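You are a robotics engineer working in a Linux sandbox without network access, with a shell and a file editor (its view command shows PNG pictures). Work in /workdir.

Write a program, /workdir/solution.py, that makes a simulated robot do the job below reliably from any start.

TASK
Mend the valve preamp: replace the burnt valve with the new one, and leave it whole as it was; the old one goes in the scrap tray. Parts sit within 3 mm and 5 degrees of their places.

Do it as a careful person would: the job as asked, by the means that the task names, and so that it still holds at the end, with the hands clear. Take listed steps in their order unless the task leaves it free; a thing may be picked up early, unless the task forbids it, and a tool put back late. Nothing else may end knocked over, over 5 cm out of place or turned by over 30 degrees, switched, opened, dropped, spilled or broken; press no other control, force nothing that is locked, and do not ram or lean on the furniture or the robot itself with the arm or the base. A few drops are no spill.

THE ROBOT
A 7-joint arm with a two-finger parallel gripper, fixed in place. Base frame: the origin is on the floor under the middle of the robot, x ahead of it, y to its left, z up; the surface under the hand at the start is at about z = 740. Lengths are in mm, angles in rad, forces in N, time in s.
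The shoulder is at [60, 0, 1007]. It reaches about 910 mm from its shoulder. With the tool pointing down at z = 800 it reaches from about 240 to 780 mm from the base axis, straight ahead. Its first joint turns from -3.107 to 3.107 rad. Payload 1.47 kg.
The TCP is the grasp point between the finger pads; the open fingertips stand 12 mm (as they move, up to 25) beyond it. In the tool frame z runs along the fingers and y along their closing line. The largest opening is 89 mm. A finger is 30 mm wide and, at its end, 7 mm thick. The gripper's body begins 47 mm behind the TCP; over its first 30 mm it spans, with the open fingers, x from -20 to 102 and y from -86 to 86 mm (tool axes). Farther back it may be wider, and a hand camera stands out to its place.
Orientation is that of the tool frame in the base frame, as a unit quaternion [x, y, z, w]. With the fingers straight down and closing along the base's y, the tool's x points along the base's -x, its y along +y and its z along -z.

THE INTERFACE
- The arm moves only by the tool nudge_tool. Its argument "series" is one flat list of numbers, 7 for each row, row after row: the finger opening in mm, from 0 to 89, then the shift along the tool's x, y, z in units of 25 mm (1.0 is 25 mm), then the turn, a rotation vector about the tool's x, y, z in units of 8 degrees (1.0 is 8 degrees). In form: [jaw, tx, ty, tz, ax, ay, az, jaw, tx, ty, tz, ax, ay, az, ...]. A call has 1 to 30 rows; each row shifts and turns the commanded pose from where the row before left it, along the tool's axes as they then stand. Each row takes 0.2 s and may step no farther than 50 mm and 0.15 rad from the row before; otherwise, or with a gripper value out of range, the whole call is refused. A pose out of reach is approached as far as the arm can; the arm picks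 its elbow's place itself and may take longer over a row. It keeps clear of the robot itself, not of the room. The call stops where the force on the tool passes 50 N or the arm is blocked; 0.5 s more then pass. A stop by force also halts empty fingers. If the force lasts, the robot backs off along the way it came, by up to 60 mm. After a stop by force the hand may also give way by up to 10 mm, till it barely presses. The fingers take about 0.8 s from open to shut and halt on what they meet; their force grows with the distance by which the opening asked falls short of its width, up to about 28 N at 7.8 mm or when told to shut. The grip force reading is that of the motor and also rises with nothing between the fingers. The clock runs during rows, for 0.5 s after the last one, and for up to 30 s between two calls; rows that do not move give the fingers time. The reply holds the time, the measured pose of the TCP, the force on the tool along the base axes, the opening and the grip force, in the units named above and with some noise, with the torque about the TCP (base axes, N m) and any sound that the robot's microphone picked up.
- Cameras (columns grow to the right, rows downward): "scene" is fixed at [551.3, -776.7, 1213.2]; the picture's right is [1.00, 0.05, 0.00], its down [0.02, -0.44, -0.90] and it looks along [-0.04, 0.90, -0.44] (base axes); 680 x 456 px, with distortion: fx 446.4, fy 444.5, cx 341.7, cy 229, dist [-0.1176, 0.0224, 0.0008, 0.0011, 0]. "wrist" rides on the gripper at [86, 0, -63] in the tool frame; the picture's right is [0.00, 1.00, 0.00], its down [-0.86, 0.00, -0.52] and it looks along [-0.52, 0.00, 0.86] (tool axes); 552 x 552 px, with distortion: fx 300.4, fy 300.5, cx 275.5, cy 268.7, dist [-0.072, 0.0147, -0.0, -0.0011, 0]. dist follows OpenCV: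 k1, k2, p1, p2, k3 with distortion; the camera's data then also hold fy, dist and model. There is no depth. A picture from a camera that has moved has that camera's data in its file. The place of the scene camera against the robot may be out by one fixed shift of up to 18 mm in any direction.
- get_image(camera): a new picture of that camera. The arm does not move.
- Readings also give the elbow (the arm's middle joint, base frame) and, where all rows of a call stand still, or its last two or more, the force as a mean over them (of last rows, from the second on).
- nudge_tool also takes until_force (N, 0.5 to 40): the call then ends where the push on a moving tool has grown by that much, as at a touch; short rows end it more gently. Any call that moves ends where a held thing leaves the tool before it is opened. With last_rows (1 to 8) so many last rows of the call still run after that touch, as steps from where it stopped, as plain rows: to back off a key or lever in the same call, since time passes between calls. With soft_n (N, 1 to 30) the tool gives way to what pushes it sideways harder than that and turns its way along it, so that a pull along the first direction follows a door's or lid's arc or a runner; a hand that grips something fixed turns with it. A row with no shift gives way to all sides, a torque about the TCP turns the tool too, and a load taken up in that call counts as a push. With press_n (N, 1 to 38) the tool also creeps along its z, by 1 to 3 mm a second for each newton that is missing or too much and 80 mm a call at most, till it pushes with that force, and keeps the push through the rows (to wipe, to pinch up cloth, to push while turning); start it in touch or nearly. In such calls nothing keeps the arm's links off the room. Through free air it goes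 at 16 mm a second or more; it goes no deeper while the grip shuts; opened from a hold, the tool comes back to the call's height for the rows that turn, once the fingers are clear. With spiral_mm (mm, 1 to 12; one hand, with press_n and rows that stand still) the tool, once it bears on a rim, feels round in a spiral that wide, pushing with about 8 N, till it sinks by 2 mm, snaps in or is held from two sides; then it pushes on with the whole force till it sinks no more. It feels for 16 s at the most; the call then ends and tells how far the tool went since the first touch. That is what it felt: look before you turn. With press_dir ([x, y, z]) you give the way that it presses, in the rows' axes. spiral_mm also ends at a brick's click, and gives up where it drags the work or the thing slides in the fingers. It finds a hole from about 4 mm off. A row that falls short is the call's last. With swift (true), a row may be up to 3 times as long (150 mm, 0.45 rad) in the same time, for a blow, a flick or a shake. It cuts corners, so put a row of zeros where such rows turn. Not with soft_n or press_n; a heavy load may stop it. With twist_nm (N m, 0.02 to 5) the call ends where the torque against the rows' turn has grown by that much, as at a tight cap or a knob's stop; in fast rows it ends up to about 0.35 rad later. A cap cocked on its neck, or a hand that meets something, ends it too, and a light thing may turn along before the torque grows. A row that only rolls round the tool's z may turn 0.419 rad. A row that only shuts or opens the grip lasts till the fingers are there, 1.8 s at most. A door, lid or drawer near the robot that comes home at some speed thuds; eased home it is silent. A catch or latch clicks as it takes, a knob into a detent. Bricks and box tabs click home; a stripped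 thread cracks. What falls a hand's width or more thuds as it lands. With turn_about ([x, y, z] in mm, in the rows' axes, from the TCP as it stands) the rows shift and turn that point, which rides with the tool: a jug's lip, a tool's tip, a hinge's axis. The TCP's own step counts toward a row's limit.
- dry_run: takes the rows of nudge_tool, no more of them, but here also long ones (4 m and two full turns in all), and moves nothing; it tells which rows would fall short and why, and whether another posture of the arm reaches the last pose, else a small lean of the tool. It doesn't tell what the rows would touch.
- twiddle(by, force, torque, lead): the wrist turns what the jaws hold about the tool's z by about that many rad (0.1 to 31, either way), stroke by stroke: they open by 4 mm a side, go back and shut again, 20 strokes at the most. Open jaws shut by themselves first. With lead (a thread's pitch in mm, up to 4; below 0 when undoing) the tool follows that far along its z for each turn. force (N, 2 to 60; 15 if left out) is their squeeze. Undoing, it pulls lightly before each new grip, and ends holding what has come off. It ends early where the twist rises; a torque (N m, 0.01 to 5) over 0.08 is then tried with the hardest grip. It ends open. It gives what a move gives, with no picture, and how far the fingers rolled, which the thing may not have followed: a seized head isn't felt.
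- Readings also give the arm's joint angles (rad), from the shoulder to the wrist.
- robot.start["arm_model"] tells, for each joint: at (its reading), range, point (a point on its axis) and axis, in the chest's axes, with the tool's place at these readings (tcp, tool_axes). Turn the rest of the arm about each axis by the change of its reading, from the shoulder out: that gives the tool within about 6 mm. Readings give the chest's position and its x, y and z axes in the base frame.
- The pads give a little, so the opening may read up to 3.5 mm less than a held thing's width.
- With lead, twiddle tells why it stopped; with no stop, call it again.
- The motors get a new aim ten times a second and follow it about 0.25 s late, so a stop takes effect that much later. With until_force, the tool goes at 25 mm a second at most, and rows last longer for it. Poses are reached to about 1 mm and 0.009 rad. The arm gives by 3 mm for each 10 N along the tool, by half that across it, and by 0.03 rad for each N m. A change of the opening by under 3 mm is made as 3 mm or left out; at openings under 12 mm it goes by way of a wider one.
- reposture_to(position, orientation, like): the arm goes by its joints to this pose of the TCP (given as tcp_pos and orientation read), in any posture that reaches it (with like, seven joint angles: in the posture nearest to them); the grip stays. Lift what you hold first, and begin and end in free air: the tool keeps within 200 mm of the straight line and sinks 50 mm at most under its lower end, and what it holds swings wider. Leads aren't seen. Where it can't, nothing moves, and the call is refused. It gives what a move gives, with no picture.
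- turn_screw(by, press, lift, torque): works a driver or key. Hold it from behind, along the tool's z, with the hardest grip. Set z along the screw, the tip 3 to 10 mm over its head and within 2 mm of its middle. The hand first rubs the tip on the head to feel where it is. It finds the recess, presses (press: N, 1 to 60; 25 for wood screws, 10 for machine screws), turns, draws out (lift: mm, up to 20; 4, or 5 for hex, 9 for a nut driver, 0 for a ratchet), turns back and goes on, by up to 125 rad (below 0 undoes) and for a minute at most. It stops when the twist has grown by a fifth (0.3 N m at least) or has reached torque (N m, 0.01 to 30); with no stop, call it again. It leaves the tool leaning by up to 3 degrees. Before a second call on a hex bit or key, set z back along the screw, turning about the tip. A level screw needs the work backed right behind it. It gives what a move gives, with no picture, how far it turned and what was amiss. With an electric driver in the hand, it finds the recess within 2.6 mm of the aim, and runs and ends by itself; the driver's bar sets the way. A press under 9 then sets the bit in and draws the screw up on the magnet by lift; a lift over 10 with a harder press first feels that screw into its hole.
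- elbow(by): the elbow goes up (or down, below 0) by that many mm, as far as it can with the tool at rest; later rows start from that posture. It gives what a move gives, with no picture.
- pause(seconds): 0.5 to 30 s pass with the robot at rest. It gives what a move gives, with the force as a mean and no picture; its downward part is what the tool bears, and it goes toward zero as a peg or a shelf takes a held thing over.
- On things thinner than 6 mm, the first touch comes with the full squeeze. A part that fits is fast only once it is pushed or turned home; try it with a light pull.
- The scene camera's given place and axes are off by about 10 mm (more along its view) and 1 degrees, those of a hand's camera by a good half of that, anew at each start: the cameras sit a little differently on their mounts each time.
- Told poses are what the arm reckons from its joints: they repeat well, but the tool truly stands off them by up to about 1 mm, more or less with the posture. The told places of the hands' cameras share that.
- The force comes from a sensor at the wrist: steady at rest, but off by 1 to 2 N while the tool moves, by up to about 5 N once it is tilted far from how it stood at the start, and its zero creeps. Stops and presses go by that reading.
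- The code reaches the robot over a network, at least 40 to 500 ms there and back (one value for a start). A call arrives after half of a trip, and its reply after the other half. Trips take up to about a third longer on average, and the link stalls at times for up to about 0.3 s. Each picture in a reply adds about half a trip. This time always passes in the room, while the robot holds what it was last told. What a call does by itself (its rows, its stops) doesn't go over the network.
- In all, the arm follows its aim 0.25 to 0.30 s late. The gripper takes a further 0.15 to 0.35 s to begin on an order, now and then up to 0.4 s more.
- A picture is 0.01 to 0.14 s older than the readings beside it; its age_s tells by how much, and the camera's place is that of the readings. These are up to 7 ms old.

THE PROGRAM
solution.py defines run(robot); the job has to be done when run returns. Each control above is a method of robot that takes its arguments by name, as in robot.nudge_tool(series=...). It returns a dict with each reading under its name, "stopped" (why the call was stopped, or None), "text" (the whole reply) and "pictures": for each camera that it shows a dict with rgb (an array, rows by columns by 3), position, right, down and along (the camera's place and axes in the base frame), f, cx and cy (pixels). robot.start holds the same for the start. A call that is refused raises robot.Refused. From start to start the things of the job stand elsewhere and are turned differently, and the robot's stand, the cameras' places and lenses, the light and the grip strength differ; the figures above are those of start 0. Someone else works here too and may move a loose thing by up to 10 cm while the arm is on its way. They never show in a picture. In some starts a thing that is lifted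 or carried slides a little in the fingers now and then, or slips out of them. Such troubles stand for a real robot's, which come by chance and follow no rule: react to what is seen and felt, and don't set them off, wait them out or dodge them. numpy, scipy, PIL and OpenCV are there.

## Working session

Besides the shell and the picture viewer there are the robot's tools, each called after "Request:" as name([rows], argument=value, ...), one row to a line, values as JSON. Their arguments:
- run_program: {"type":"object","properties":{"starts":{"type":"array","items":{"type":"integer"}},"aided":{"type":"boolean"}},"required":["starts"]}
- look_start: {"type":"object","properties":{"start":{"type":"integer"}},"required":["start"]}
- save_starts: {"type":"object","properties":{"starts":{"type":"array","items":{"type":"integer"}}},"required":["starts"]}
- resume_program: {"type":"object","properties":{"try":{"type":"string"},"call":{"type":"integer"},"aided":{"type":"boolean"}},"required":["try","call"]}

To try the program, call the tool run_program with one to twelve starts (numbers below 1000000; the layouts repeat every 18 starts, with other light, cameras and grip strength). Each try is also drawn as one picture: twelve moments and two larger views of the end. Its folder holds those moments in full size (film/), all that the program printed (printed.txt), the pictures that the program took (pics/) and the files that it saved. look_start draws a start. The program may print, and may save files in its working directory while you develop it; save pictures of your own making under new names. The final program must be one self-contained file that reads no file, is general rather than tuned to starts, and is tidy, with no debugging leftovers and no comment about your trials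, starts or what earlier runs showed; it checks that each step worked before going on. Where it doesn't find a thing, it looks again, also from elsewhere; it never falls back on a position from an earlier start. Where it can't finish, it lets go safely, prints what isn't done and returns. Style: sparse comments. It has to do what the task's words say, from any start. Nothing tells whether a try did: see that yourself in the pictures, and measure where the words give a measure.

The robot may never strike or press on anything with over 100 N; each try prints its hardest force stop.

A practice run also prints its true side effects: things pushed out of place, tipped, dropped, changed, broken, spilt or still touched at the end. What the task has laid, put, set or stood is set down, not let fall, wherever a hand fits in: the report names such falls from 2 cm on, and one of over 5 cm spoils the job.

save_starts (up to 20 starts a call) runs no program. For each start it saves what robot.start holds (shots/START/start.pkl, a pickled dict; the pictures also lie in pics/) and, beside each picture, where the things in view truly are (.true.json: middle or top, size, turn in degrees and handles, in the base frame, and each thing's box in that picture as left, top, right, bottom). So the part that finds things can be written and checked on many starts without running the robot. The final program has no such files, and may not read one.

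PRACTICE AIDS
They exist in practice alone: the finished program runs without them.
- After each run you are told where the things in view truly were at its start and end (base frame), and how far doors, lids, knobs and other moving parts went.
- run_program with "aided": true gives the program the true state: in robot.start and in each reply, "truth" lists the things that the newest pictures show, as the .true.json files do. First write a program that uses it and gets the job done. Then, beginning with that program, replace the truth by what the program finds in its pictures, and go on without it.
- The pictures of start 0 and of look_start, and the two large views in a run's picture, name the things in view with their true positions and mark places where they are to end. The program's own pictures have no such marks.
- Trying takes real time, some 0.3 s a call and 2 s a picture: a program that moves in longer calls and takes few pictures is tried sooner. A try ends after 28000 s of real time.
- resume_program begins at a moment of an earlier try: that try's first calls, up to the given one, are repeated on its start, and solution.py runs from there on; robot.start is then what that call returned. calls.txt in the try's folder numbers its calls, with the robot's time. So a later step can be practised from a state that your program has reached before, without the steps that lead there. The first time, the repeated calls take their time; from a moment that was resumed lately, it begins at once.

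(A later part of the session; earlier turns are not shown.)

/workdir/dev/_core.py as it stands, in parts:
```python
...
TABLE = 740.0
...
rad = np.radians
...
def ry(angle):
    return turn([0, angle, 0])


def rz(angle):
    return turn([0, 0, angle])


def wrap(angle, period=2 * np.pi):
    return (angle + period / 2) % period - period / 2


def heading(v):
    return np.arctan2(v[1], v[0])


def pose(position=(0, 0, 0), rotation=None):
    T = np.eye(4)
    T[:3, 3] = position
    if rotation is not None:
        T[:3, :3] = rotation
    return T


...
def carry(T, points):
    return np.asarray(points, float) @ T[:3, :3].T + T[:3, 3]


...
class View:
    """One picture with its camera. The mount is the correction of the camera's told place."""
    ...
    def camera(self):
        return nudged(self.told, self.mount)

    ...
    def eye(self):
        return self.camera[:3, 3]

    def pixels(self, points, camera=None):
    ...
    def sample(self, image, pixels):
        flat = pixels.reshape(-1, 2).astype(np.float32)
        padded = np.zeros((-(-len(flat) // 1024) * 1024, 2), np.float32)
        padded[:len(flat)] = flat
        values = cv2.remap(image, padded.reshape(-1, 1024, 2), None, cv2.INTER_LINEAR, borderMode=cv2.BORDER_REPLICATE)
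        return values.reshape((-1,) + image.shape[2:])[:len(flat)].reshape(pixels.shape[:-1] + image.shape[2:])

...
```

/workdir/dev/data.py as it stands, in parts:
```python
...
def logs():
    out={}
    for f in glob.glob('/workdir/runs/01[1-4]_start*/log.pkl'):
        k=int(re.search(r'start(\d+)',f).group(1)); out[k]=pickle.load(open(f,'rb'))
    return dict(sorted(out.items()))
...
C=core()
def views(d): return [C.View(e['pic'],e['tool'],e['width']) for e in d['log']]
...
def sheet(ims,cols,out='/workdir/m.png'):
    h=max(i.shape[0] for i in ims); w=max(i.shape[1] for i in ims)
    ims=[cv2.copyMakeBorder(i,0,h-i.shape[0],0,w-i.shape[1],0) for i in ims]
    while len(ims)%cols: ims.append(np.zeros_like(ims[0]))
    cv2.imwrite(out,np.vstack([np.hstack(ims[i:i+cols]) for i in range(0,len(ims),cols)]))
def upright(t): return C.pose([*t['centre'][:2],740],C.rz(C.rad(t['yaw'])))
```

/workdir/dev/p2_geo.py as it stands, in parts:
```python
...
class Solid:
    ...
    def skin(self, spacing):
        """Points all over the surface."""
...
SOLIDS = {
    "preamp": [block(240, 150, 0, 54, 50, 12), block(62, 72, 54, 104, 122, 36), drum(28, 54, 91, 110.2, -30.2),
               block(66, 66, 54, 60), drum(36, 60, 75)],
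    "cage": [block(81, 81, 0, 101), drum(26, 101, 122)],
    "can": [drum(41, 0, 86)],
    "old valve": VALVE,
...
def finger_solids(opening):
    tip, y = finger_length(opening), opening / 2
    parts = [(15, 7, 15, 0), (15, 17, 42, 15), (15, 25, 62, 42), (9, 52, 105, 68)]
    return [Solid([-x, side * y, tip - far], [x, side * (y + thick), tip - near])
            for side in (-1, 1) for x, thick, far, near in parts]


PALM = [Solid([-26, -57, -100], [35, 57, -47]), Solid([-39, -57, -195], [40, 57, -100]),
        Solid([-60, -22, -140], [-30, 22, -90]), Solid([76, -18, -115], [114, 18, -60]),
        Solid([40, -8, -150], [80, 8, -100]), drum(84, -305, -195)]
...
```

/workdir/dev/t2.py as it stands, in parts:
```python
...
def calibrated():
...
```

View /workdir/m.png

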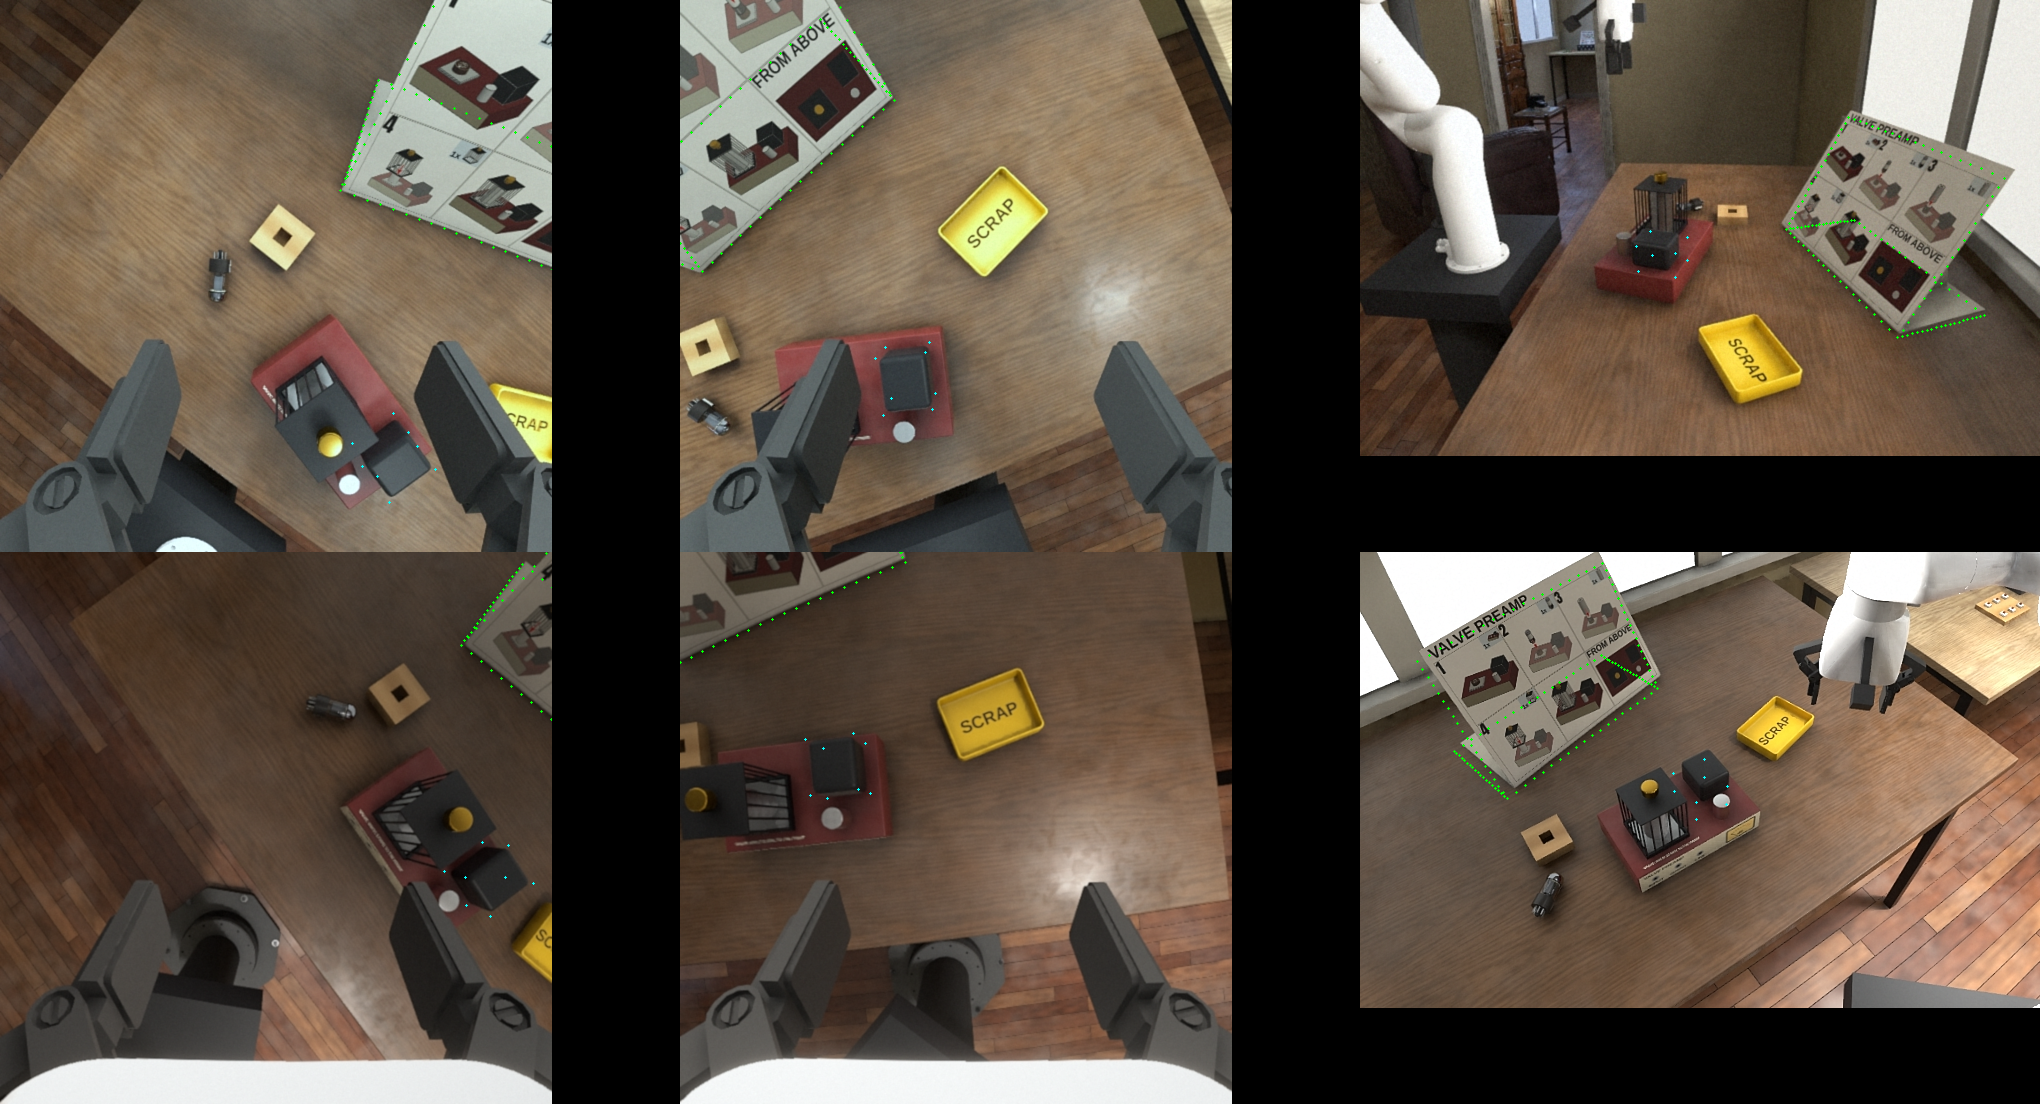

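```bash
cd /workdir/dev; sed -i 's/block(62, 72, 54, 104, 122, 36)/block(62, 72, 54, 104, 120, 37)/' p2_geo.py; cat > p4b_find.py <<'E'
# ---------------------------------------------------------------- finding things

def ramp(x, low, high):
    return np.clip((x - low) / (high - low), 0, 1)


def free_pixels(view, things, grow=5):
    """Mask of the picture without the hand and the things."""
    mask = np.ones(view.rgb.shape[:2], np.uint8)
    groups = [(T, SOLIDS[name]) for name, T in things.items()]
    if view.tool is not None:
        groups.append((view.tool, finger_solids(view.opening) + PALM[:1]))
    for T, solids in groups:
        for solid in solids:
            points = carry(T, solid.skin(max(8, solid.half.max() / 6)))
            points = points[(points - view.eye) @ view.camera[:3, 2] > 10]
            if len(points):
                cv2.fillConvexPoly(mask, cv2.convexHull(view.pixels(points).astype(np.int32)), 0)
    return cv2.erode(mask, np.ones((2 * grow + 1,) * 2, np.uint8)).astype(np.float32)


def colours(view):
    """Lightness, warmth (red over blue) and pinkness (the lack of green) of each pixel."""
    r, g, b = np.log(view.smooth + 6).transpose(2, 0, 1)
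    return (r + g + b) / 3, r - b, r + b - 2 * g


def wood_colour(views):
    """Warmth and pinkness of the table, which fills most of these pictures."""
    values = []
    for view in views:
        _, warm, pink = colours(view)
        use = (free_pixels(view, {}) > 0) & (view.smooth.max(2) > 35)
        use &= warm > np.percentile(warm[use], 70) - 0.3
        values.append(np.c_[warm[use], pink[use]])
    return np.median(np.vstack(values), 0)


def cues(view, wood, things):
    """Maps, from 0 to 1, of how each pixel differs from the table."""
    light, warm, pink = colours(view)
    red, yellow = ramp(pink - wood[1], 0.2, 0.45), ramp(wood[1] - pink, 0.45, 0.8)
    grey = ramp(wood[0] - warm, 0.2, 0.4) * (1 - red)
    free = free_pixels(view, things)
    plain = (1 - np.maximum.reduce([red, yellow, grey])) * free + 1e-4
    width = int(np.clip(150 * view.focal[0] / (view.eye[2] - TABLE), 60, 400))

    def blur(image):
        return cv2.blur(cv2.blur(image, (width, width)), (width, width))

    light = light - blur(light * plain) / blur(plain)
    bright, dark = ramp(light, 0.15, 0.4), ramp(-light, 0.3, 0.7)
    maps = dict(red=red, yellow=yellow, grey=grey, dark=dark, tan=bright * (1 - grey) * (1 - yellow),
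                black=np.minimum(grey, dark), valve=np.maximum(grey * (1 - 0.5 * bright), dark),
                paper=grey * (1 - dark), wood=1 - np.maximum.reduce([red, yellow, grey, bright, dark]))
    return {name: image.astype(np.float32) for name, image in maps.items()}, free


def patch(cue, z, width, depth, x=0.0, y=0.0, band=None, wanted=True):
    return cue, z, np.array([width, depth]) / 2, np.array([x, y]), band, wanted


def around(cue, z, width, depth, band, x=0.0, y=0.0):
    return patch(cue, z, width + 2 * band, depth + 2 * band, x, y, band, False)


LYING = pose([-26, 0, 16], ry(rad(92)))
# For each look: the grid's pitch, its symmetry, and what shows at which height.
LOOKS = {
    "preamp": (6, 1, [patch("red", 54, 232, 142, 50, 12, band=22), around("red", 40, 256, 166, 24, 50, 12),
                      patch("red", 54, 30, 130, 62, 12), patch("grey", 104, 44, 54, 120, 37),
                      patch("grey", 91, 16, 16, 110, -30)]),
    "cage": (3, 4, [patch("yellow", 122, 15, 15), patch("grey", 101, 72, 72, band=16),
                    around("yellow", 122, 40, 40, 12)]),
    "can": (2, 4, [patch("paper", 86, 30, 30, band=6), patch("dark", 86, 8, 8), around("paper", 86, 46, 46, 8)]),
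    "valve": (3, 1, [patch("valve", 22, 40, 18, 14), patch("black", 22, 14, 24, -17),
                     around("valve", 15, 90, 44, 10)]),
    "holder": (3, 4, [patch("tan", 22, 62, 62, band=12), patch("tan", 22, 14, 14, wanted=False),
                      around("tan", 22, 80, 80, 14)]),
    "tray": (4, 2, [patch("yellow", 15, 130, 90), around("yellow", 15, 156, 116, 16)]),
    "leaflet": (8, 1, [patch("paper", 14, 400, 12, 0, 7), patch("paper", 80, 400, 50, 0, 40),
                       patch("paper", 0, 400, 30, 0, -24, wanted=False),
                       patch("paper", 30, 30, 30, 236, 15, wanted=False),
                       patch("paper", 30, 30, 30, -236, 15, wanted=False)]),
}


class Plan:
    """The views' cue maps, laid out on a level grid."""

    def __init__(self, views, wood, things, centre, radius, pitch):
        self.views, self.maps = views, [cues(view, wood, things) for view in views]
        line = np.arange(-radius, radius + 1, pitch)
        self.grid = np.stack(np.meshgrid(centre[0] + line, centre[1] + line), -1)

    def layer(self, cue, z, unseen=0.25):
        total, count = unseen * 1e-3, 1e-3
        for view, (maps, free) in zip(self.views, self.maps):
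            uv = view.pixels(np.dstack([self.grid, np.full(self.grid.shape[:2], z)]))
            seen = view.sample(free, uv) * ((uv > 0) & (uv < view.size - 1)).all(2)
            total, count = total + seen * view.sample(maps[cue], uv), count + seen
        return (total / count).astype(np.float32)


def candidates(look, views, wood, things, centre, radius, floor=TABLE, count=4):
    """The best places on a level floor for a look, with their scores."""
    pitch, symmetry, patches = LOOKS[look]
    extent = max(np.linalg.norm(half + np.abs(at)) for _, _, half, at, _, _ in patches)
    plan = Plan(views, wood, things, centre, radius + extent, pitch)
    layers = [plan.layer(cue, floor + z) for cue, z, *_ in patches]
    line = np.arange(-int(extent / pitch) - 1, int(extent / pitch) + 2) * pitch
    offsets = np.stack(np.meshgrid(line, line), -1)
    yaws = np.arange(0, 2 * np.pi / symmetry, min(rad(15), 2 * pitch / extent))
    scores = np.ones((len(yaws),) + layers[0].shape, np.float32)
    for score, yaw in zip(scores, yaws):
        for layer, (_, _, half, at, band, wanted) in zip(layers, patches):
            depth = (half - np.abs(offsets @ rz(yaw)[:2, :2] - at)).min(2)
            kernel = ramp(depth, -pitch / 2, pitch / 2) * (ramp(band - depth, -pitch / 2, pitch / 2) if band else 1)
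            mean = cv2.filter2D(layer, -1, (kernel / kernel.sum()).astype(np.float32))
            score *= 0.05 + 0.95 * (mean if wanted else 1 - mean)
    scores *= np.linalg.norm(plan.grid - centre[:2], axis=2) < radius
    found = []
    for _ in range(count):
        k, i, j = np.unravel_index(scores.argmax(), scores.shape)
        found.append((scores[k, i, j] ** (1 / len(patches)), pose([*plan.grid[i, j], floor], rz(yaws[k]))))
        alike = np.abs(wrap(yaws - yaws[k], 2 * np.pi / symmetry)) < 0.8
        scores[alike] *= np.linalg.norm(plan.grid - plan.grid[i, j], axis=2) > extent / 2
    return found
E
cat > t4.py <<'E'
from t2 import *
import time
D=calibrated(); LG=logs()
def err(T,G,sym): return np.hypot(*(T-G)[:2,3]), abs(np.degrees(C.wrap(C.heading(T[:,0])-C.heading(G[:,0]),2*np.pi/sym)))
def show(n,c,G,t0):
    print(f'   {n:8s}',' | '.join('%.2f e%4.0f a%3.0f'%(s,*err(T,G,C.LOOKS[n][1])) for s,T in c),'%.1fs'%(time.time()-t0))
for k,(V,parts,tr,s,P) in D.items():
    st=LG[k]['start']; S=C.View(st['pictures']['scene']); ws=C.wood_colour([S]); w=C.wood_colour(V[:2])
    print(k,ws,w)
    t0=time.time(); show('preamp',C.candidates('preamp',[S],ws,{},np.array([300,0]),750),P,t0)
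    Lf=upright(tr['preamp leaflet'])@C.pose([0,-96.5,0])
    t0=time.time(); show('leaflet',C.candidates('leaflet',[S],ws,parts,P[:2,3],700),Lf,t0)
    t0=time.time(); show('leaflet',C.candidates('leaflet',V[:2],w,parts,P[:2,3],700),Lf,t0)
    t0=time.time(); show('preamp',C.candidates('preamp',V[:2],w,{},P[:2,3],150),P,t0)
    t0=time.time(); show('cage',C.candidates('cage',V[:2],w,{},P[:2,3],150,794),P,t0)
    th={**parts,'leaflet':Lf}
    for n,tn in (('tray','scrap tray'),('holder','valve holder'),('valve','new valve')):
        t=tr[tn]; t.setdefault('centre',t.get('top')); G=upright(t)
        t0=time.time(); show(n,C.candidates(n,V[:2],w,th,P[:2,3],550),G,t0)
        if n!='valve': th[n]=G
E
python3 t4.py
```

```text
0 [ 0.53 -0.02] [ 0.39 -0.06]
   preamp   0.79 e 216 a152 | 0.77 e 169 a 85 | 0.76 e 214 a161 | 0.76 e 190 a105 3.9s
   leaflet  0.88 e 629 a165 | 0.83 e 746 a151 | 0.83 e 649 a118 | 0.83 e 774 a 16 1.8s
   leaflet  0.86 e   4 a  1 | 0.83 e 264 a100 | 0.79 e 129 a  5 | 0.77 e  21 a180 2.0s
   preamp   0.83 e   1 a  0 | 0.77 e 127 a 85 | 0.72 e 117 a  3 | 0.71 e 104 a158 1.5s
   cage     0.91 e   7 a  7 | 0.50 e 121 a 15 | 0.47 e 107 a 13 | 0.47 e 148 a 34 0.1s
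   tray     0.75 e   6 a  2 | 0.70 e  23 a 44 | 0.67 e  28 a 90 | 0.61 e  65 a  2 1.2s
   holder   1.00 e   2 a  0 | 0.74 e  42 a  0 | 0.73 e  44 a  0 | 0.73 e  43 a  0 0.9s
   valve    0.94 e 445 a139 | 0.86 e 320 a102 | 0.86 e 458 a 48 | 0.83 e 301 a 17 1.9s
1 [ 0.48 -0.04] [ 0.6  -0.01]
   preamp   0.89 e  15 a  0 | 0.75 e 108 a156 | 0.69 e  93 a 81 | 0.67 e 223 a176 3.6s
   leaflet  0.88 e 692 a178 | 0.87 e1171 a167 | 0.84 e 787 a 82 | 0.84 e 818 a135 2.0s
   leaflet  0.76 e   9 a  3 | 0.74 e 135 a  3 | 0.71 e  23 a179 | 0.70 e 807 a 30 2.1s
   preamp   0.86 e   1 a  3 | 0.74 e 110 a168 | 0.72 e 131 a 85 | 0.70 e 120 a  3 1.4s
   cage     0.95 e   0 a  1 | 0.49 e  40 a  8 | 0.47 e  28 a 33 | 0.46 e 105 a 12 0.1s
   tray     0.58 e  12 a  1 | 0.56 e  32 a 89 | 0.54 e  32 a 45 | 0.51 e 311 a 29 1.2s
   holder   1.00 e   3 a  0 | 0.73 e  45 a  0 | 0.73 e  42 a  5 | 0.73 e  42 a  0 0.9s
   valve    0.83 e 245 a117 | 0.75 e 257 a 81 | 0.73 e 257 a101 | 0.67 e 251 a 52 2.1s
2 [0.4  0.02] [0.38 0.04]
   preamp   0.81 e  34 a  0 | 0.67 e 176 a178 | 0.61 e 133 a131 | 0.57 e  93 a 85 3.6s
   leaflet  0.86 e 864 a 67 | 0.84 e 809 a168 | 0.82 e 810 a 45 | 0.81 e 660 a179 1.7s
   leaflet  0.74 e 634 a163 | 0.69 e 645 a172 | 0.68 e 696 a 34 | 0.66 e 776 a 83 2.1s
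   preamp   0.90 e   1 a  0 | 0.79 e 118 a171 | 0.75 e 115 a112 | 0.72 e 118 a 30 1.4s
   cage     0.94 e   3 a  3 | 0.53 e  24 a 31 | 0.48 e 122 a 24 | 0.47 e  24 a 44 0.1s
   tray     0.83 e   9 a  0 | 0.73 e  19 a 46 | 0.73 e  18 a 46 | 0.67 e  44 a 88 1.1s
   holder   1.00 e   2 a  0 | 0.74 e  43 a  0 | 0.73 e  43 a  0 | 0.73 e  44 a  0 0.8s
   valve    0.79 e 288 a155 | 0.76 e 264 a 36 | 0.73 e 457 a144 | 0.71 e 256 a 32 1.8s
3 [0.41 0.  ] [0.46 0.01]
   preamp   0.76 e  29 a  3 | 0.67 e 121 a122 | 0.65 e  97 a  3 | 0.65 e 142 a164 3.8s
   leaflet  0.84 e 611 a150 | 0.77 e 835 a120 | 0.74 e 646 a 15 | 0.73 e 725 a120 1.9s
   leaflet  0.77 e 589 a167 | 0.72 e 661 a 19 | 0.67 e 805 a 51 | 0.66 e 745 a128 1.9s
   preamp   0.81 e   1 a  0 | 0.73 e 110 a173 | 0.65 e 127 a134 | 0.64 e 122 a 88 1.4s
   cage     0.97 e   0 a  3 | 0.54 e 142 a 37 | 0.44 e 148 a 30 | 0.44 e 134 a 24 0.1s
   tray     0.99 e   5 a  1 | 0.85 e   1 a 47 | 0.85 e   1 a 45 | 0.72 e  59 a  1 1.1s
   holder   1.00 e   1 a  0 | 0.73 e  43 a  0 | 0.73 e  42 a  0 | 0.73 e  45 a  0 0.8s
   valve    0.70 e 466 a112 | 0.63 e 448 a  7 | 0.62 e 452 a 58 | 0.61 e 555 a113 1.8s
4 [ 0.43 -0.03] [ 0.43 -0.02]
   preamp   0.73 e  97 a 59 | 0.71 e  80 a  9 | 0.67 e 135 a106 | 0.63 e 118 a 49 3.7s
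   leaflet  0.85 e 742 a125 | 0.82 e 937 a 23 | 0.80 e 492 a 57 | 0.80 e 785 a179 1.7s
   leaflet  0.70 e  18 a  2 | 0.67 e 118 a  6 | 0.66 e  20 a179 | 0.64 e 571 a143 1.8s
   preamp   0.75 e   6 a  0 | 0.67 e 123 a  0 | 0.63 e 113 a103 | 0.62 e 118 a150 1.5s
   cage     0.85 e   3 a 41 | 0.50 e 111 a 14 | 0.50 e  24 a 33 | 0.49 e 114 a 43 0.1s
   tray     0.98 e   4 a  2 | 0.84 e   1 a 44 | 0.84 e   4 a 47 | 0.71 e  60 a  2 1.1s
   holder   1.00 e   2 a  0 | 0.73 e  41 a  0 | 0.73 e  44 a  0 | 0.73 e  46 a  0 0.8s
   valve    0.82 e 162 a162 | 0.79 e 155 a144 | 0.75 e 137 a 99 | 0.73 e 142 a 50 1.8s
5 [0.52 0.04] [0.6  0.03]
   preamp   0.75 e 107 a  5 | 0.73 e 135 a 81 | 0.65 e  12 a  4 | 0.64 e 117 a 41 3.6s
   leaflet  0.82 e 723 a165 | 0.80 e  67 a  5 | 0.80 e 708 a169 | 0.75 e 816 a 10 1.8s
   leaflet  0.81 e 764 a 28 | 0.80 e 670 a148 | 0.77 e  21 a177 | 0.75 e   7 a  5 1.9s
   preamp   0.83 e   1 a  1 | 0.77 e 107 a172 | 0.70 e 126 a141 | 0.65 e 111 a 94 1.5s
   cage     0.98 e   0 a  5 | 0.45 e  26 a 32 | 0.40 e  26 a  2 | 0.34 e  53 a  8 0.1s
   tray     0.94 e   6 a  1 | 0.81 e  13 a 47 | 0.80 e   2 a 45 | 0.71 e  58 a  1 1.2s
   holder   1.00 e   2 a  0 | 0.74 e  44 a  0 | 0.73 e  45 a  0 | 0.73 e  43 a  0 0.8s
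   valve    0.66 e 400 a 29 | 0.65 e   4 a 73 | 0.64 e 480 a171 | 0.64 e 493 a111 1.8s
6 [ 0.56 -0.02] [0.53 0.01]
   preamp   0.83 e  15 a  1 | 0.76 e 102 a172 | 0.74 e 124 a 99 | 0.68 e 117 a135 3.7s
   leaflet  0.84 e 783 a177 | 0.77 e 849 a 63 | 0.76 e 791 a133 | 0.76 e 203 a 75 1.9s
   leaflet  0.74 e 729 a 71 | 0.73 e 703 a165 | 0.72 e 761 a 38 | 0.71 e 729 a154 1.7s
   preamp   0.80 e   1 a  1 | 0.68 e 109 a172 | 0.67 e 119 a 90 | 0.63 e 146 a 95 1.4s
   cage     0.97 e   3 a  3 | 0.39 e 123 a  3 | 0.38 e  28 a 33 | 0.38 e 133 a 17 0.1s
   tray     0.97 e   2 a  2 | 0.84 e   2 a 44 | 0.84 e   2 a 48 | 0.71 e  62 a  5 1.1s
   holder   0.99 e   6 a  0 | 0.74 e  41 a  0 | 0.73 e  47 a  0 | 0.73 e  42 a  0 0.7s
   valve    0.63 e 594 a139 | 0.63 e 575 a 47 | 0.59 e 586 a  2 | 0.58 e   2 a 75 1.7s
7 [ 0.56 -0.06] [ 0.53 -0.07]
   preamp   0.75 e   7 a  1 | 0.74 e 200 a170 | 0.72 e 108 a 59 | 0.71 e 182 a117 4.1s
   leaflet  0.89 e 661 a132 | 0.87 e 844 a 33 | 0.84 e 102 a  4 | 0.83 e 960 a 19 1.7s
   leaflet  0.87 e  10 a  1 | 0.80 e 126 a  4 | 0.78 e  27 a179 | 0.74 e 263 a 90 1.8s
   preamp   0.86 e   1 a  1 | 0.78 e 123 a 84 | 0.77 e 110 a166 | 0.74 e 119 a  5 1.4s
   cage     0.83 e  10 a 43 | 0.50 e  99 a  2 | 0.50 e 149 a  9 | 0.49 e 150 a 43 0.1s
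   tray     0.68 e  10 a  1 | 0.62 e  33 a 47 | 0.61 e  31 a 45 | 0.55 e  35 a 87 1.0s
   holder   0.99 e   4 a  5 | 0.73 e  44 a  5 | 0.73 e  46 a  0 | 0.73 e  44 a  0 0.8s
   valve    0.81 e 222 a161 | 0.80 e 410 a 64 | 0.80 e   2 a 74 | 0.79 e 413 a 15 1.7s
8 [ 0.51 -0.  ] [0.44 0.01]
   preamp   0.90 e  18 a  1 | 0.71 e 112 a160 | 0.65 e 131 a  9 | 0.62 e 100 a 46 3.5s
   leaflet  0.96 e1069 a 58 | 0.90 e 765 a 80 | 0.90 e 505 a161 | 0.84 e 540 a  7 1.8s
   leaflet  0.73 e 615 a178 | 0.72 e  29 a  4 | 0.69 e 728 a  7 | 0.67 e 103 a  4 1.8s
   preamp   0.85 e   6 a  1 | 0.74 e 118 a 86 | 0.69 e 132 a171 | 0.69 e 116 a 12 1.5s
   cage     0.95 e   0 a  2 | 0.71 e  48 a 16 | 0.56 e  54 a 27 | 0.46 e  70 a 18 0.1s
   tray     0.94 e   3 a  1 | 0.82 e   1 a 45 | 0.81 e   3 a 47 | 0.69 e  59 a  1 1.0s
   holder   1.00 e   5 a  2 | 0.73 e  40 a  2 | 0.73 e  42 a  2 | 0.73 e  47 a  2 0.8s
   valve    0.79 e 363 a109 | 0.73 e 372 a 67 | 0.71 e 378 a158 | 0.70 e   6 a 94 1.8s
9 [ 0.47 -0.02] [0.52 0.01]
   preamp   0.71 e  17 a  2 | 0.59 e 246 a157 | 0.52 e 249 a156 | 0.52 e 524 a104 3.6s
   leaflet  0.83 e 659 a170 | 0.77 e 633 a166 | 0.74 e 752 a176 | 0.70 e 668 a151 1.7s
   leaflet  0.64 e 528 a  2 | 0.63 e 488 a172 | 0.62 e 675 a126 | 0.60 e 691 a 49 1.8s
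   preamp   0.74 e   1 a  2 | 0.67 e 130 a 88 | 0.65 e 118 a  0 | 0.60 e 103 a159 1.4s
   cage     0.90 e   0 a  5 | 0.46 e  50 a 41 | 0.45 e  54 a 14 | 0.42 e 121 a 14 0.1s
   tray     0.97 e   2 a  1 | 0.84 e   3 a 47 | 0.84 e   2 a 45 | 0.72 e  58 a  3 1.1s
   holder   0.99 e   1 a  0 | 0.74 e  42 a  0 | 0.73 e  45 a  0 | 0.73 e  41 a  0 0.8s
   valve    0.56 e 528 a 93 | 0.55 e 444 a131 | 0.54 e 471 a134 | 0.52 e 488 a 63 2.0s
11 [ 0.33 -0.04] [0.38 0.03]
   preamp   0.59 e  98 a107 | 0.55 e 119 a  0 | 0.54 e 119 a 60 | 0.52 e 516 a 72 3.8s
   leaflet  0.76 e 692 a169 | 0.74 e 803 a169 | 0.72 e 855 a 24 | 0.70 e 756 a 28 1.8s
   leaflet  0.60 e 608 a151 | 0.58 e 623 a 34 | 0.58 e 604 a162 | 0.56 e 714 a 93 1.7s
   preamp   0.56 e 131 a 85 | 0.56 e   1 a  3 | 0.51 e 118 a  0 | 0.48 e 108 a144 1.3s
   cage     0.81 e   0 a  1 | 0.44 e 119 a 37 | 0.43 e 110 a  6 | 0.42 e  65 a 37 0.1s
   tray     0.97 e   4 a  0 | 0.83 e   1 a 46 | 0.83 e   3 a 46 | 0.71 e  56 a  0 1.1s
   holder   0.99 e   1 a  0 | 0.74 e  43 a  0 | 0.73 e  44 a  0 | 0.73 e  42 a  0 0.8s
   valve    0.55 e 263 a143 | 0.55 e 379 a173 | 0.55 e 352 a176 | 0.53 e 260 a149 1.7s
13 [ 0.46 -0.04] [ 0.48 -0.02]
   preamp   0.71 e  26 a  0 | 0.53 e 204 a158 | 0.53 e  89 a170 | 0.51 e 112 a 82 3.6s
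   leaflet  0.85 e 525 a128 | 0.83 e 650 a179 | 0.75 e 615 a 11 | 0.75 e 703 a 15 1.7s
   leaflet  0.63 e 217 a 58 | 0.61 e 280 a 99 | 0.61 e 674 a 33 | 0.60 e 138 a167 1.8s
   preamp   0.74 e   1 a  3 | 0.61 e 129 a 94 | 0.60 e 108 a170 | 0.59 e 118 a  6 1.4s
   cage     0.85 e   0 a  2 | 0.47 e  54 a  4 | 0.47 e  49 a 36 | 0.46 e 108 a 20 0.1s
   tray     0.90 e   4 a  1 | 0.80 e  27 a 87 | 0.79 e   4 a 47 | 0.75 e  33 a 87 1.1s
   holder   0.99 e   2 a  0 | 0.73 e  42 a  0 | 0.73 e  45 a  0 | 0.73 e  42 a  0 0.8s
   valve    0.52 e 348 a 63 | 0.51 e 261 a 42 | 0.50 e 353 a 15 | 0.49 e 304 a 29 1.8s
14 [0.56 0.03] [ 0.55 -0.01]
   preamp   0.81 e  19 a  3 | 0.74 e  90 a159 | 0.71 e 121 a 83 | 0.69 e 181 a166 3.6s
   leaflet  0.90 e 778 a 55 | 0.88 e 746 a131 | 0.88 e 939 a 40 | 0.87 e  15 a  3 1.9s
   leaflet  0.89 e   7 a  3 | 0.81 e 128 a  3 | 0.76 e  25 a178 | 0.72 e 152 a178 1.9s
   preamp   0.92 e   1 a  0 | 0.82 e 116 a165 | 0.74 e 131 a100 | 0.70 e 108 a 53 1.4s
   cage     0.94 e   0 a  8 | 0.58 e  42 a 37 | 0.52 e  67 a 37 | 0.49 e  26 a 33 0.1s
   tray     0.92 e   4 a  1 | 0.80 e  19 a 45 | 0.80 e  14 a 47 | 0.72 e  45 a 87 1.1s
   holder   1.00 e   2 a  0 | 0.74 e  44 a  0 | 0.73 e  41 a  0 | 0.73 e  45 a  0 0.8s
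   valve    0.81 e   1 a 78 | 0.80 e 154 a 13 | 0.77 e 151 a173 | 0.77 e 170 a 61 2.0s
15 [0.51 0.03] [0.51 0.04]
   preamp   0.74 e   5 a  1 | 0.66 e  89 a 95 | 0.65 e 137 a 92 | 0.65 e 159 a 16 3.8s
   leaflet  0.88 e 871 a 29 | 0.85 e 711 a145 | 0.80 e 737 a179 | 0.79 e 778 a 94 1.8s
   leaflet  0.70 e 569 a156 | 0.69 e 737 a 90 | 0.69 e 631 a 33 | 0.69 e  17 a177 1.7s
   preamp   0.85 e   1 a  1 | 0.76 e 107 a171 | 0.68 e 124 a139 | 0.66 e 119 a101 1.4s
   cage     0.97 e   0 a  6 | 0.39 e 149 a 41 | 0.38 e  26 a 21 | 0.36 e 149 a 20 0.1s
   tray     0.99 e   2 a  2 | 0.86 e   2 a 44 | 0.85 e   2 a 48 | 0.71 e  59 a  2 1.1s
   holder   1.00 e   2 a  2 | 0.73 e  41 a  3 | 0.73 e  45 a  3 | 0.73 e  42 a  3 0.9s
   valve    0.77 e 505 a 81 | 0.74 e 465 a165 | 0.71 e 486 a163 | 0.70 e 496 a 32 1.8s
16 [ 0.49 -0.03] [0.47 0.  ]
   preamp   0.83 e  11 a  3 | 0.76 e 101 a165 | 0.68 e 130 a 97 | 0.68 e 232 a172 3.6s
   leaflet  0.85 e 651 a172 | 0.84 e  11 a  1 | 0.80 e1085 a158 | 0.79 e  24 a180 1.8s
   leaflet  0.70 e 709 a 72 | 0.68 e 493 a136 | 0.68 e 372 a132 | 0.67 e 503 a 35 1.6s
   preamp   0.89 e   1 a  0 | 0.75 e 116 a170 | 0.67 e 134 a 88 | 0.65 e 120 a  3 1.3s
   cage     0.93 e   0 a  6 | 0.49 e  42 a 42 | 0.49 e  60 a 14 | 0.47 e  97 a  8 0.1s
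   tray     0.98 e   4 a  1 | 0.84 e   4 a 45 | 0.84 e   4 a 46 | 0.70 e  60 a  4 1.0s
   holder   1.00 e   2 a  5 | 0.74 e 479 a 41 | 0.73 e  43 a  5 | 0.73 e  44 a  0 0.8s
   valve    0.77 e 430 a115 | 0.73 e 472 a 69 | 0.71 e 416 a 74 | 0.70 e 432 a 67 1.8s
17 [0.53 0.01] [ 0.55 -0.01]
   preamp   0.74 e 110 a 10 | 0.71 e 148 a 80 | 0.64 e  34 a  1 | 0.63 e 127 a127 3.4s
   leaflet  0.92 e 838 a171 | 0.89 e 896 a 22 | 0.87 e  41 a  3 | 0.86 e 858 a135 1.6s
   leaflet  0.87 e   2 a  0 | 0.79 e 130 a  3 | 0.78 e  20 a178 | 0.69 e 263 a 76 1.7s
   preamp   0.89 e   6 a  2 | 0.80 e 120 a 95 | 0.78 e 104 a165 | 0.72 e 110 a 48 1.4s
   cage     0.60 e  12 a  3 | 0.54 e  15 a 24 | 0.51 e  30 a 44 | 0.49 e  49 a 17 0.1s
   tray     0.86 e   7 a  2 | 0.78 e  21 a 48 | 0.74 e  27 a 86 | 0.71 e  35 a 44 1.0s
   holder   1.00 e   1 a  0 | 0.73 e  43 a  0 | 0.73 e  44 a  0 | 0.73 e  42 a  5 0.8s
   valve    0.82 e 523 a 83 | 0.80 e   5 a 74 | 0.76 e 526 a 35 | 0.76 e 496 a106 1.7s
```

```bash
cd /workdir/dev; cat > t5.py <<'E'
from data import *
LG=logs(); ims=[]
for k in (1,9,11,13):
    V=views(LG[k]); w=C.wood_colour(V[:2]); v=V[0]
    l,wa,pi=C.colours(v); m,f=C.cues(v,w,{})
    g=lambda a:cv2.cvtColor(np.clip(a*255,0,255).astype(np.uint8),cv2.COLOR_GRAY2BGR)
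    row=[v.rgb[...,::-1].astype(np.uint8),g(0.5+(wa-w[0])),g(0.5+(pi-w[1])),g(m['valve']*(0.3+0.7*f))]
    ims+=[cv2.resize(i[:440],None,fx=0.85,fy=0.85) for i in row]
sheet(ims,4)
E
rm ../m.png; python3 t5.py
```

```text
(no output)
```

View /workdir/m.png

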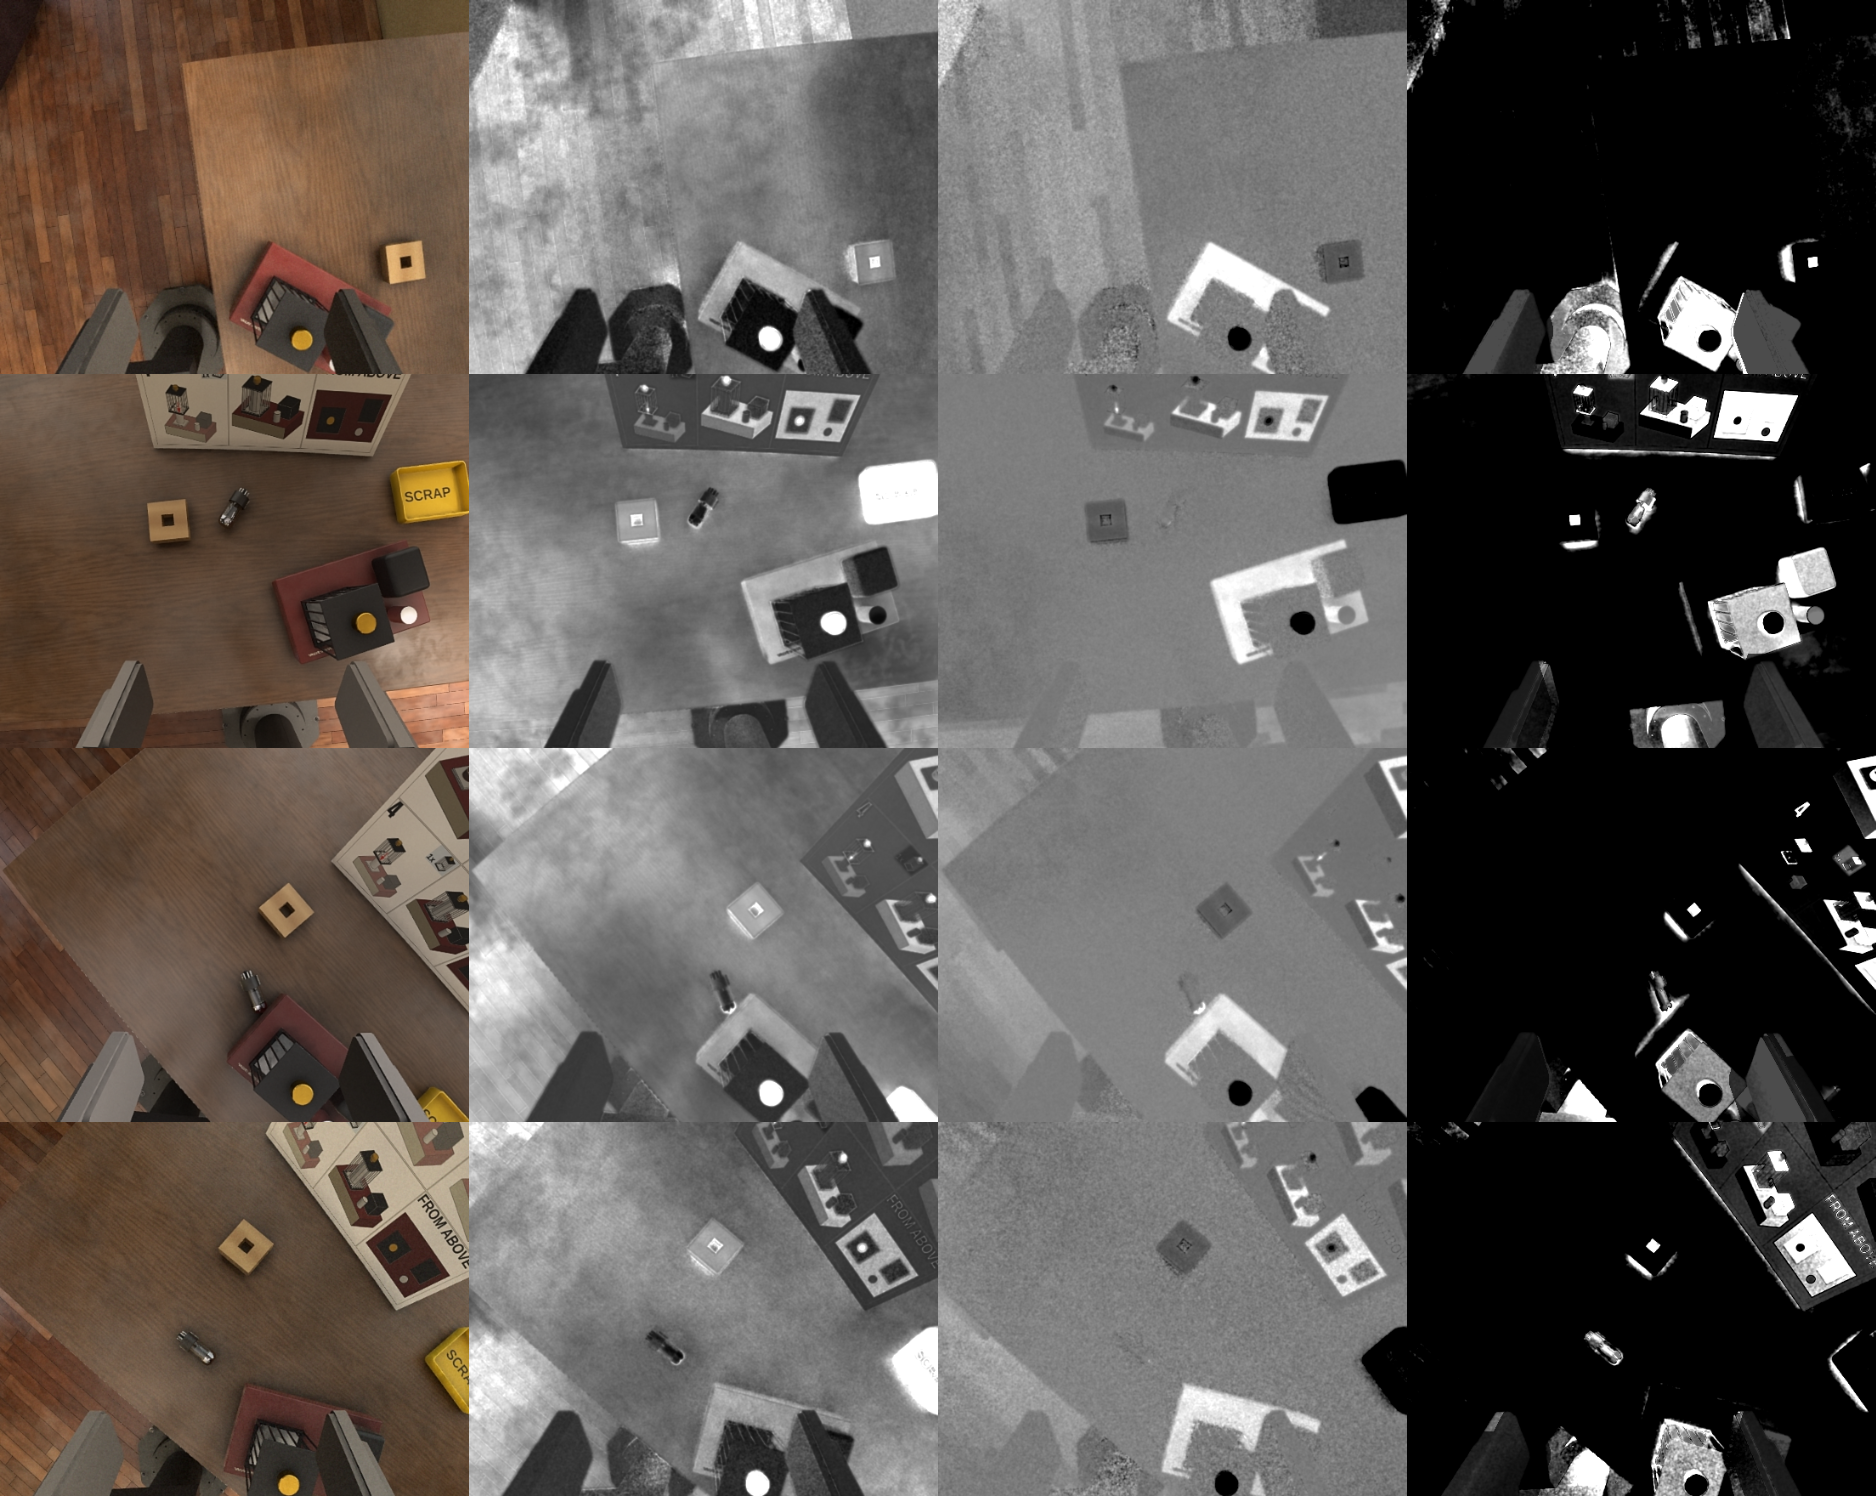

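```bash
cd /workdir/dev; cat > t5.py <<'E'
from t2 import *
D=calibrated()
for k,(V,parts,tr,s,P) in D.items():
    out=[]
    for v in V:
        l,wa,pi=C.colours(v); pi=cv2.blur(pi,(7,7)); f=C.free_pixels(v,parts)>0
        h,e=np.histogram(pi[f],120,(-.3,.3)); m=e[C.ndimage.gaussian_filter1d(h*1.,2).argmax()]
        use=f&(np.abs(pi-m)<0.03)
        out.append('%.2f/%.2f/%.1f'%(m,np.median(wa[use]),np.median(l[use])))
    print(k,*out)
ims=[]
for k in (0,9):
    V,parts,tr,s,P=D[k]; Lf=upright(tr['preamp leaflet'])@C.pose([0,-96.5,0])
    u,s=np.meshgrid(np.arange(-230,230,0.5),np.arange(200,-20,-0.5))
    pts=C.carry(Lf,np.dstack([u,s*134/297,s*265/297]))
    v=V[1] if k==0 else V[0]
    im=v.sample(v.rgb,v.pixels(pts))[...,::-1].astype(np.uint8).copy()
    for x in range(-200,201,50): cv2.putText(im,str(x),(int((x+230)*2),435),0,0.4,(0,255,0),1); cv2.line(im,(int((x+230)*2),0),(int((x+230)*2),440),(0,255,0),1)
    for y in range(0,200,50): cv2.line(im,(0,(200-y)*2),(920,(200-y)*2),(0,255,0),1)
    ims.append(im)
sheet(ims,2)
E
rm ../m.png; python3 t5.py
```

```text
0 -0.07/0.38/4.7 -0.06/0.35/4.8 -0.08/0.39/4.8 -0.07/0.37/4.8 -0.06/0.34/4.8 -0.08/0.41/4.8 -0.08/0.37/4.8 -0.07/0.40/4.8 -0.07/0.37/4.8
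1 -0.01/0.56/4.6 -0.01/0.53/4.6 -0.01/0.58/4.6 -0.01/0.58/4.6 -0.01/0.54/4.6 -0.01/0.54/4.6 -0.01/0.53/4.7 -0.01/0.52/4.5 -0.01/0.55/4.7
2 0.04/0.35/4.3 0.04/0.38/4.4 0.04/0.36/4.4 0.04/0.36/4.4 0.04/0.30/4.4 0.04/0.36/4.2 0.05/0.35/4.3 0.04/0.36/4.2 0.04/0.37/4.5
3 0.00/0.42/4.1 0.00/0.44/4.4 0.01/0.42/4.4 0.01/0.43/4.2 0.01/0.37/4.4 0.00/0.40/4.1 0.00/0.45/4.2 0.00/0.40/4.1 0.01/0.43/4.4
4 -0.04/0.43/4.1 -0.04/0.42/4.2 -0.04/0.41/4.4 0.00/0.39/4.3 -0.04/0.42/4.5 0.00/0.41/4.6 -0.04/0.46/4.5 -0.05/0.42/4.0 -0.04/0.42/4.2
5 0.02/0.51/4.8 0.01/0.53/4.7 0.03/0.55/4.6 0.01/0.61/4.7 0.03/0.50/4.7 0.02/0.56/4.6 0.03/0.52/4.7 0.02/0.55/4.4 0.01/0.58/4.7
6 0.00/0.46/4.6 0.00/0.48/4.8 0.00/0.45/4.6 0.00/0.48/4.6 0.00/0.44/4.8 0.00/0.49/4.5 0.00/0.45/4.6 -0.00/0.45/4.5 0.00/0.45/4.8
7 -0.09/0.55/4.8 -0.06/0.48/4.8 -0.06/0.47/4.7 -0.06/0.51/4.7 -0.06/0.48/4.7 -0.09/0.58/4.7 -0.08/0.52/4.9 -0.08/0.53/4.7 -0.06/0.50/4.7
8 -0.02/0.44/4.5 -0.01/0.43/4.6 -0.01/0.44/4.8 0.02/0.44/4.6 -0.02/0.45/4.7 -0.03/0.43/4.4 0.02/0.40/4.7 -0.03/0.42/4.5 -0.01/0.44/4.7
9 0.00/0.46/4.3 0.01/0.49/4.5 0.01/0.47/4.5 0.01/0.50/4.2 0.01/0.45/4.5 0.00/0.50/4.1 0.00/0.50/4.2 0.00/0.49/4.3 0.01/0.48/4.5
11 0.03/0.36/4.4 0.03/0.36/4.3 0.03/0.32/4.4 0.03/0.38/4.4 0.03/0.31/4.4 0.03/0.32/4.4 0.03/0.34/4.4 0.03/0.35/4.4 0.03/0.35/4.4
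13 -0.02/0.46/4.3 -0.02/0.43/4.5 -0.02/0.38/4.4 -0.01/0.49/4.2 -0.02/0.40/4.4 -0.01/0.46/4.4 -0.02/0.43/4.4 -0.02/0.37/4.2 -0.02/0.39/4.5
14 -0.01/0.54/4.7 -0.01/0.52/4.8 -0.02/0.53/4.8 0.00/0.52/4.6 -0.02/0.52/4.9 -0.01/0.53/4.8 -0.00/0.51/4.8 -0.01/0.54/4.7 -0.01/0.52/4.7
15 0.03/0.43/4.3 0.03/0.47/4.3 0.03/0.49/4.3 0.03/0.49/4.3 0.03/0.40/4.6 0.03/0.44/4.2 0.03/0.47/4.4 0.03/0.43/4.2 0.03/0.48/4.5
16 -0.03/0.44/4.4 -0.02/0.46/4.7 -0.03/0.45/4.4 0.00/0.49/4.4 -0.03/0.40/4.6 -0.04/0.29/4.3 -0.04/0.44/4.4 -0.03/0.48/4.4 0.04/0.38/4.7
17 -0.03/0.55/4.8 -0.00/0.48/4.8 -0.03/0.57/4.8 -0.01/0.55/4.7 -0.02/0.52/4.8 -0.02/0.56/4.8 -0.02/0.55/4.8 -0.03/0.58/4.8 -0.02/0.55/4.8
```

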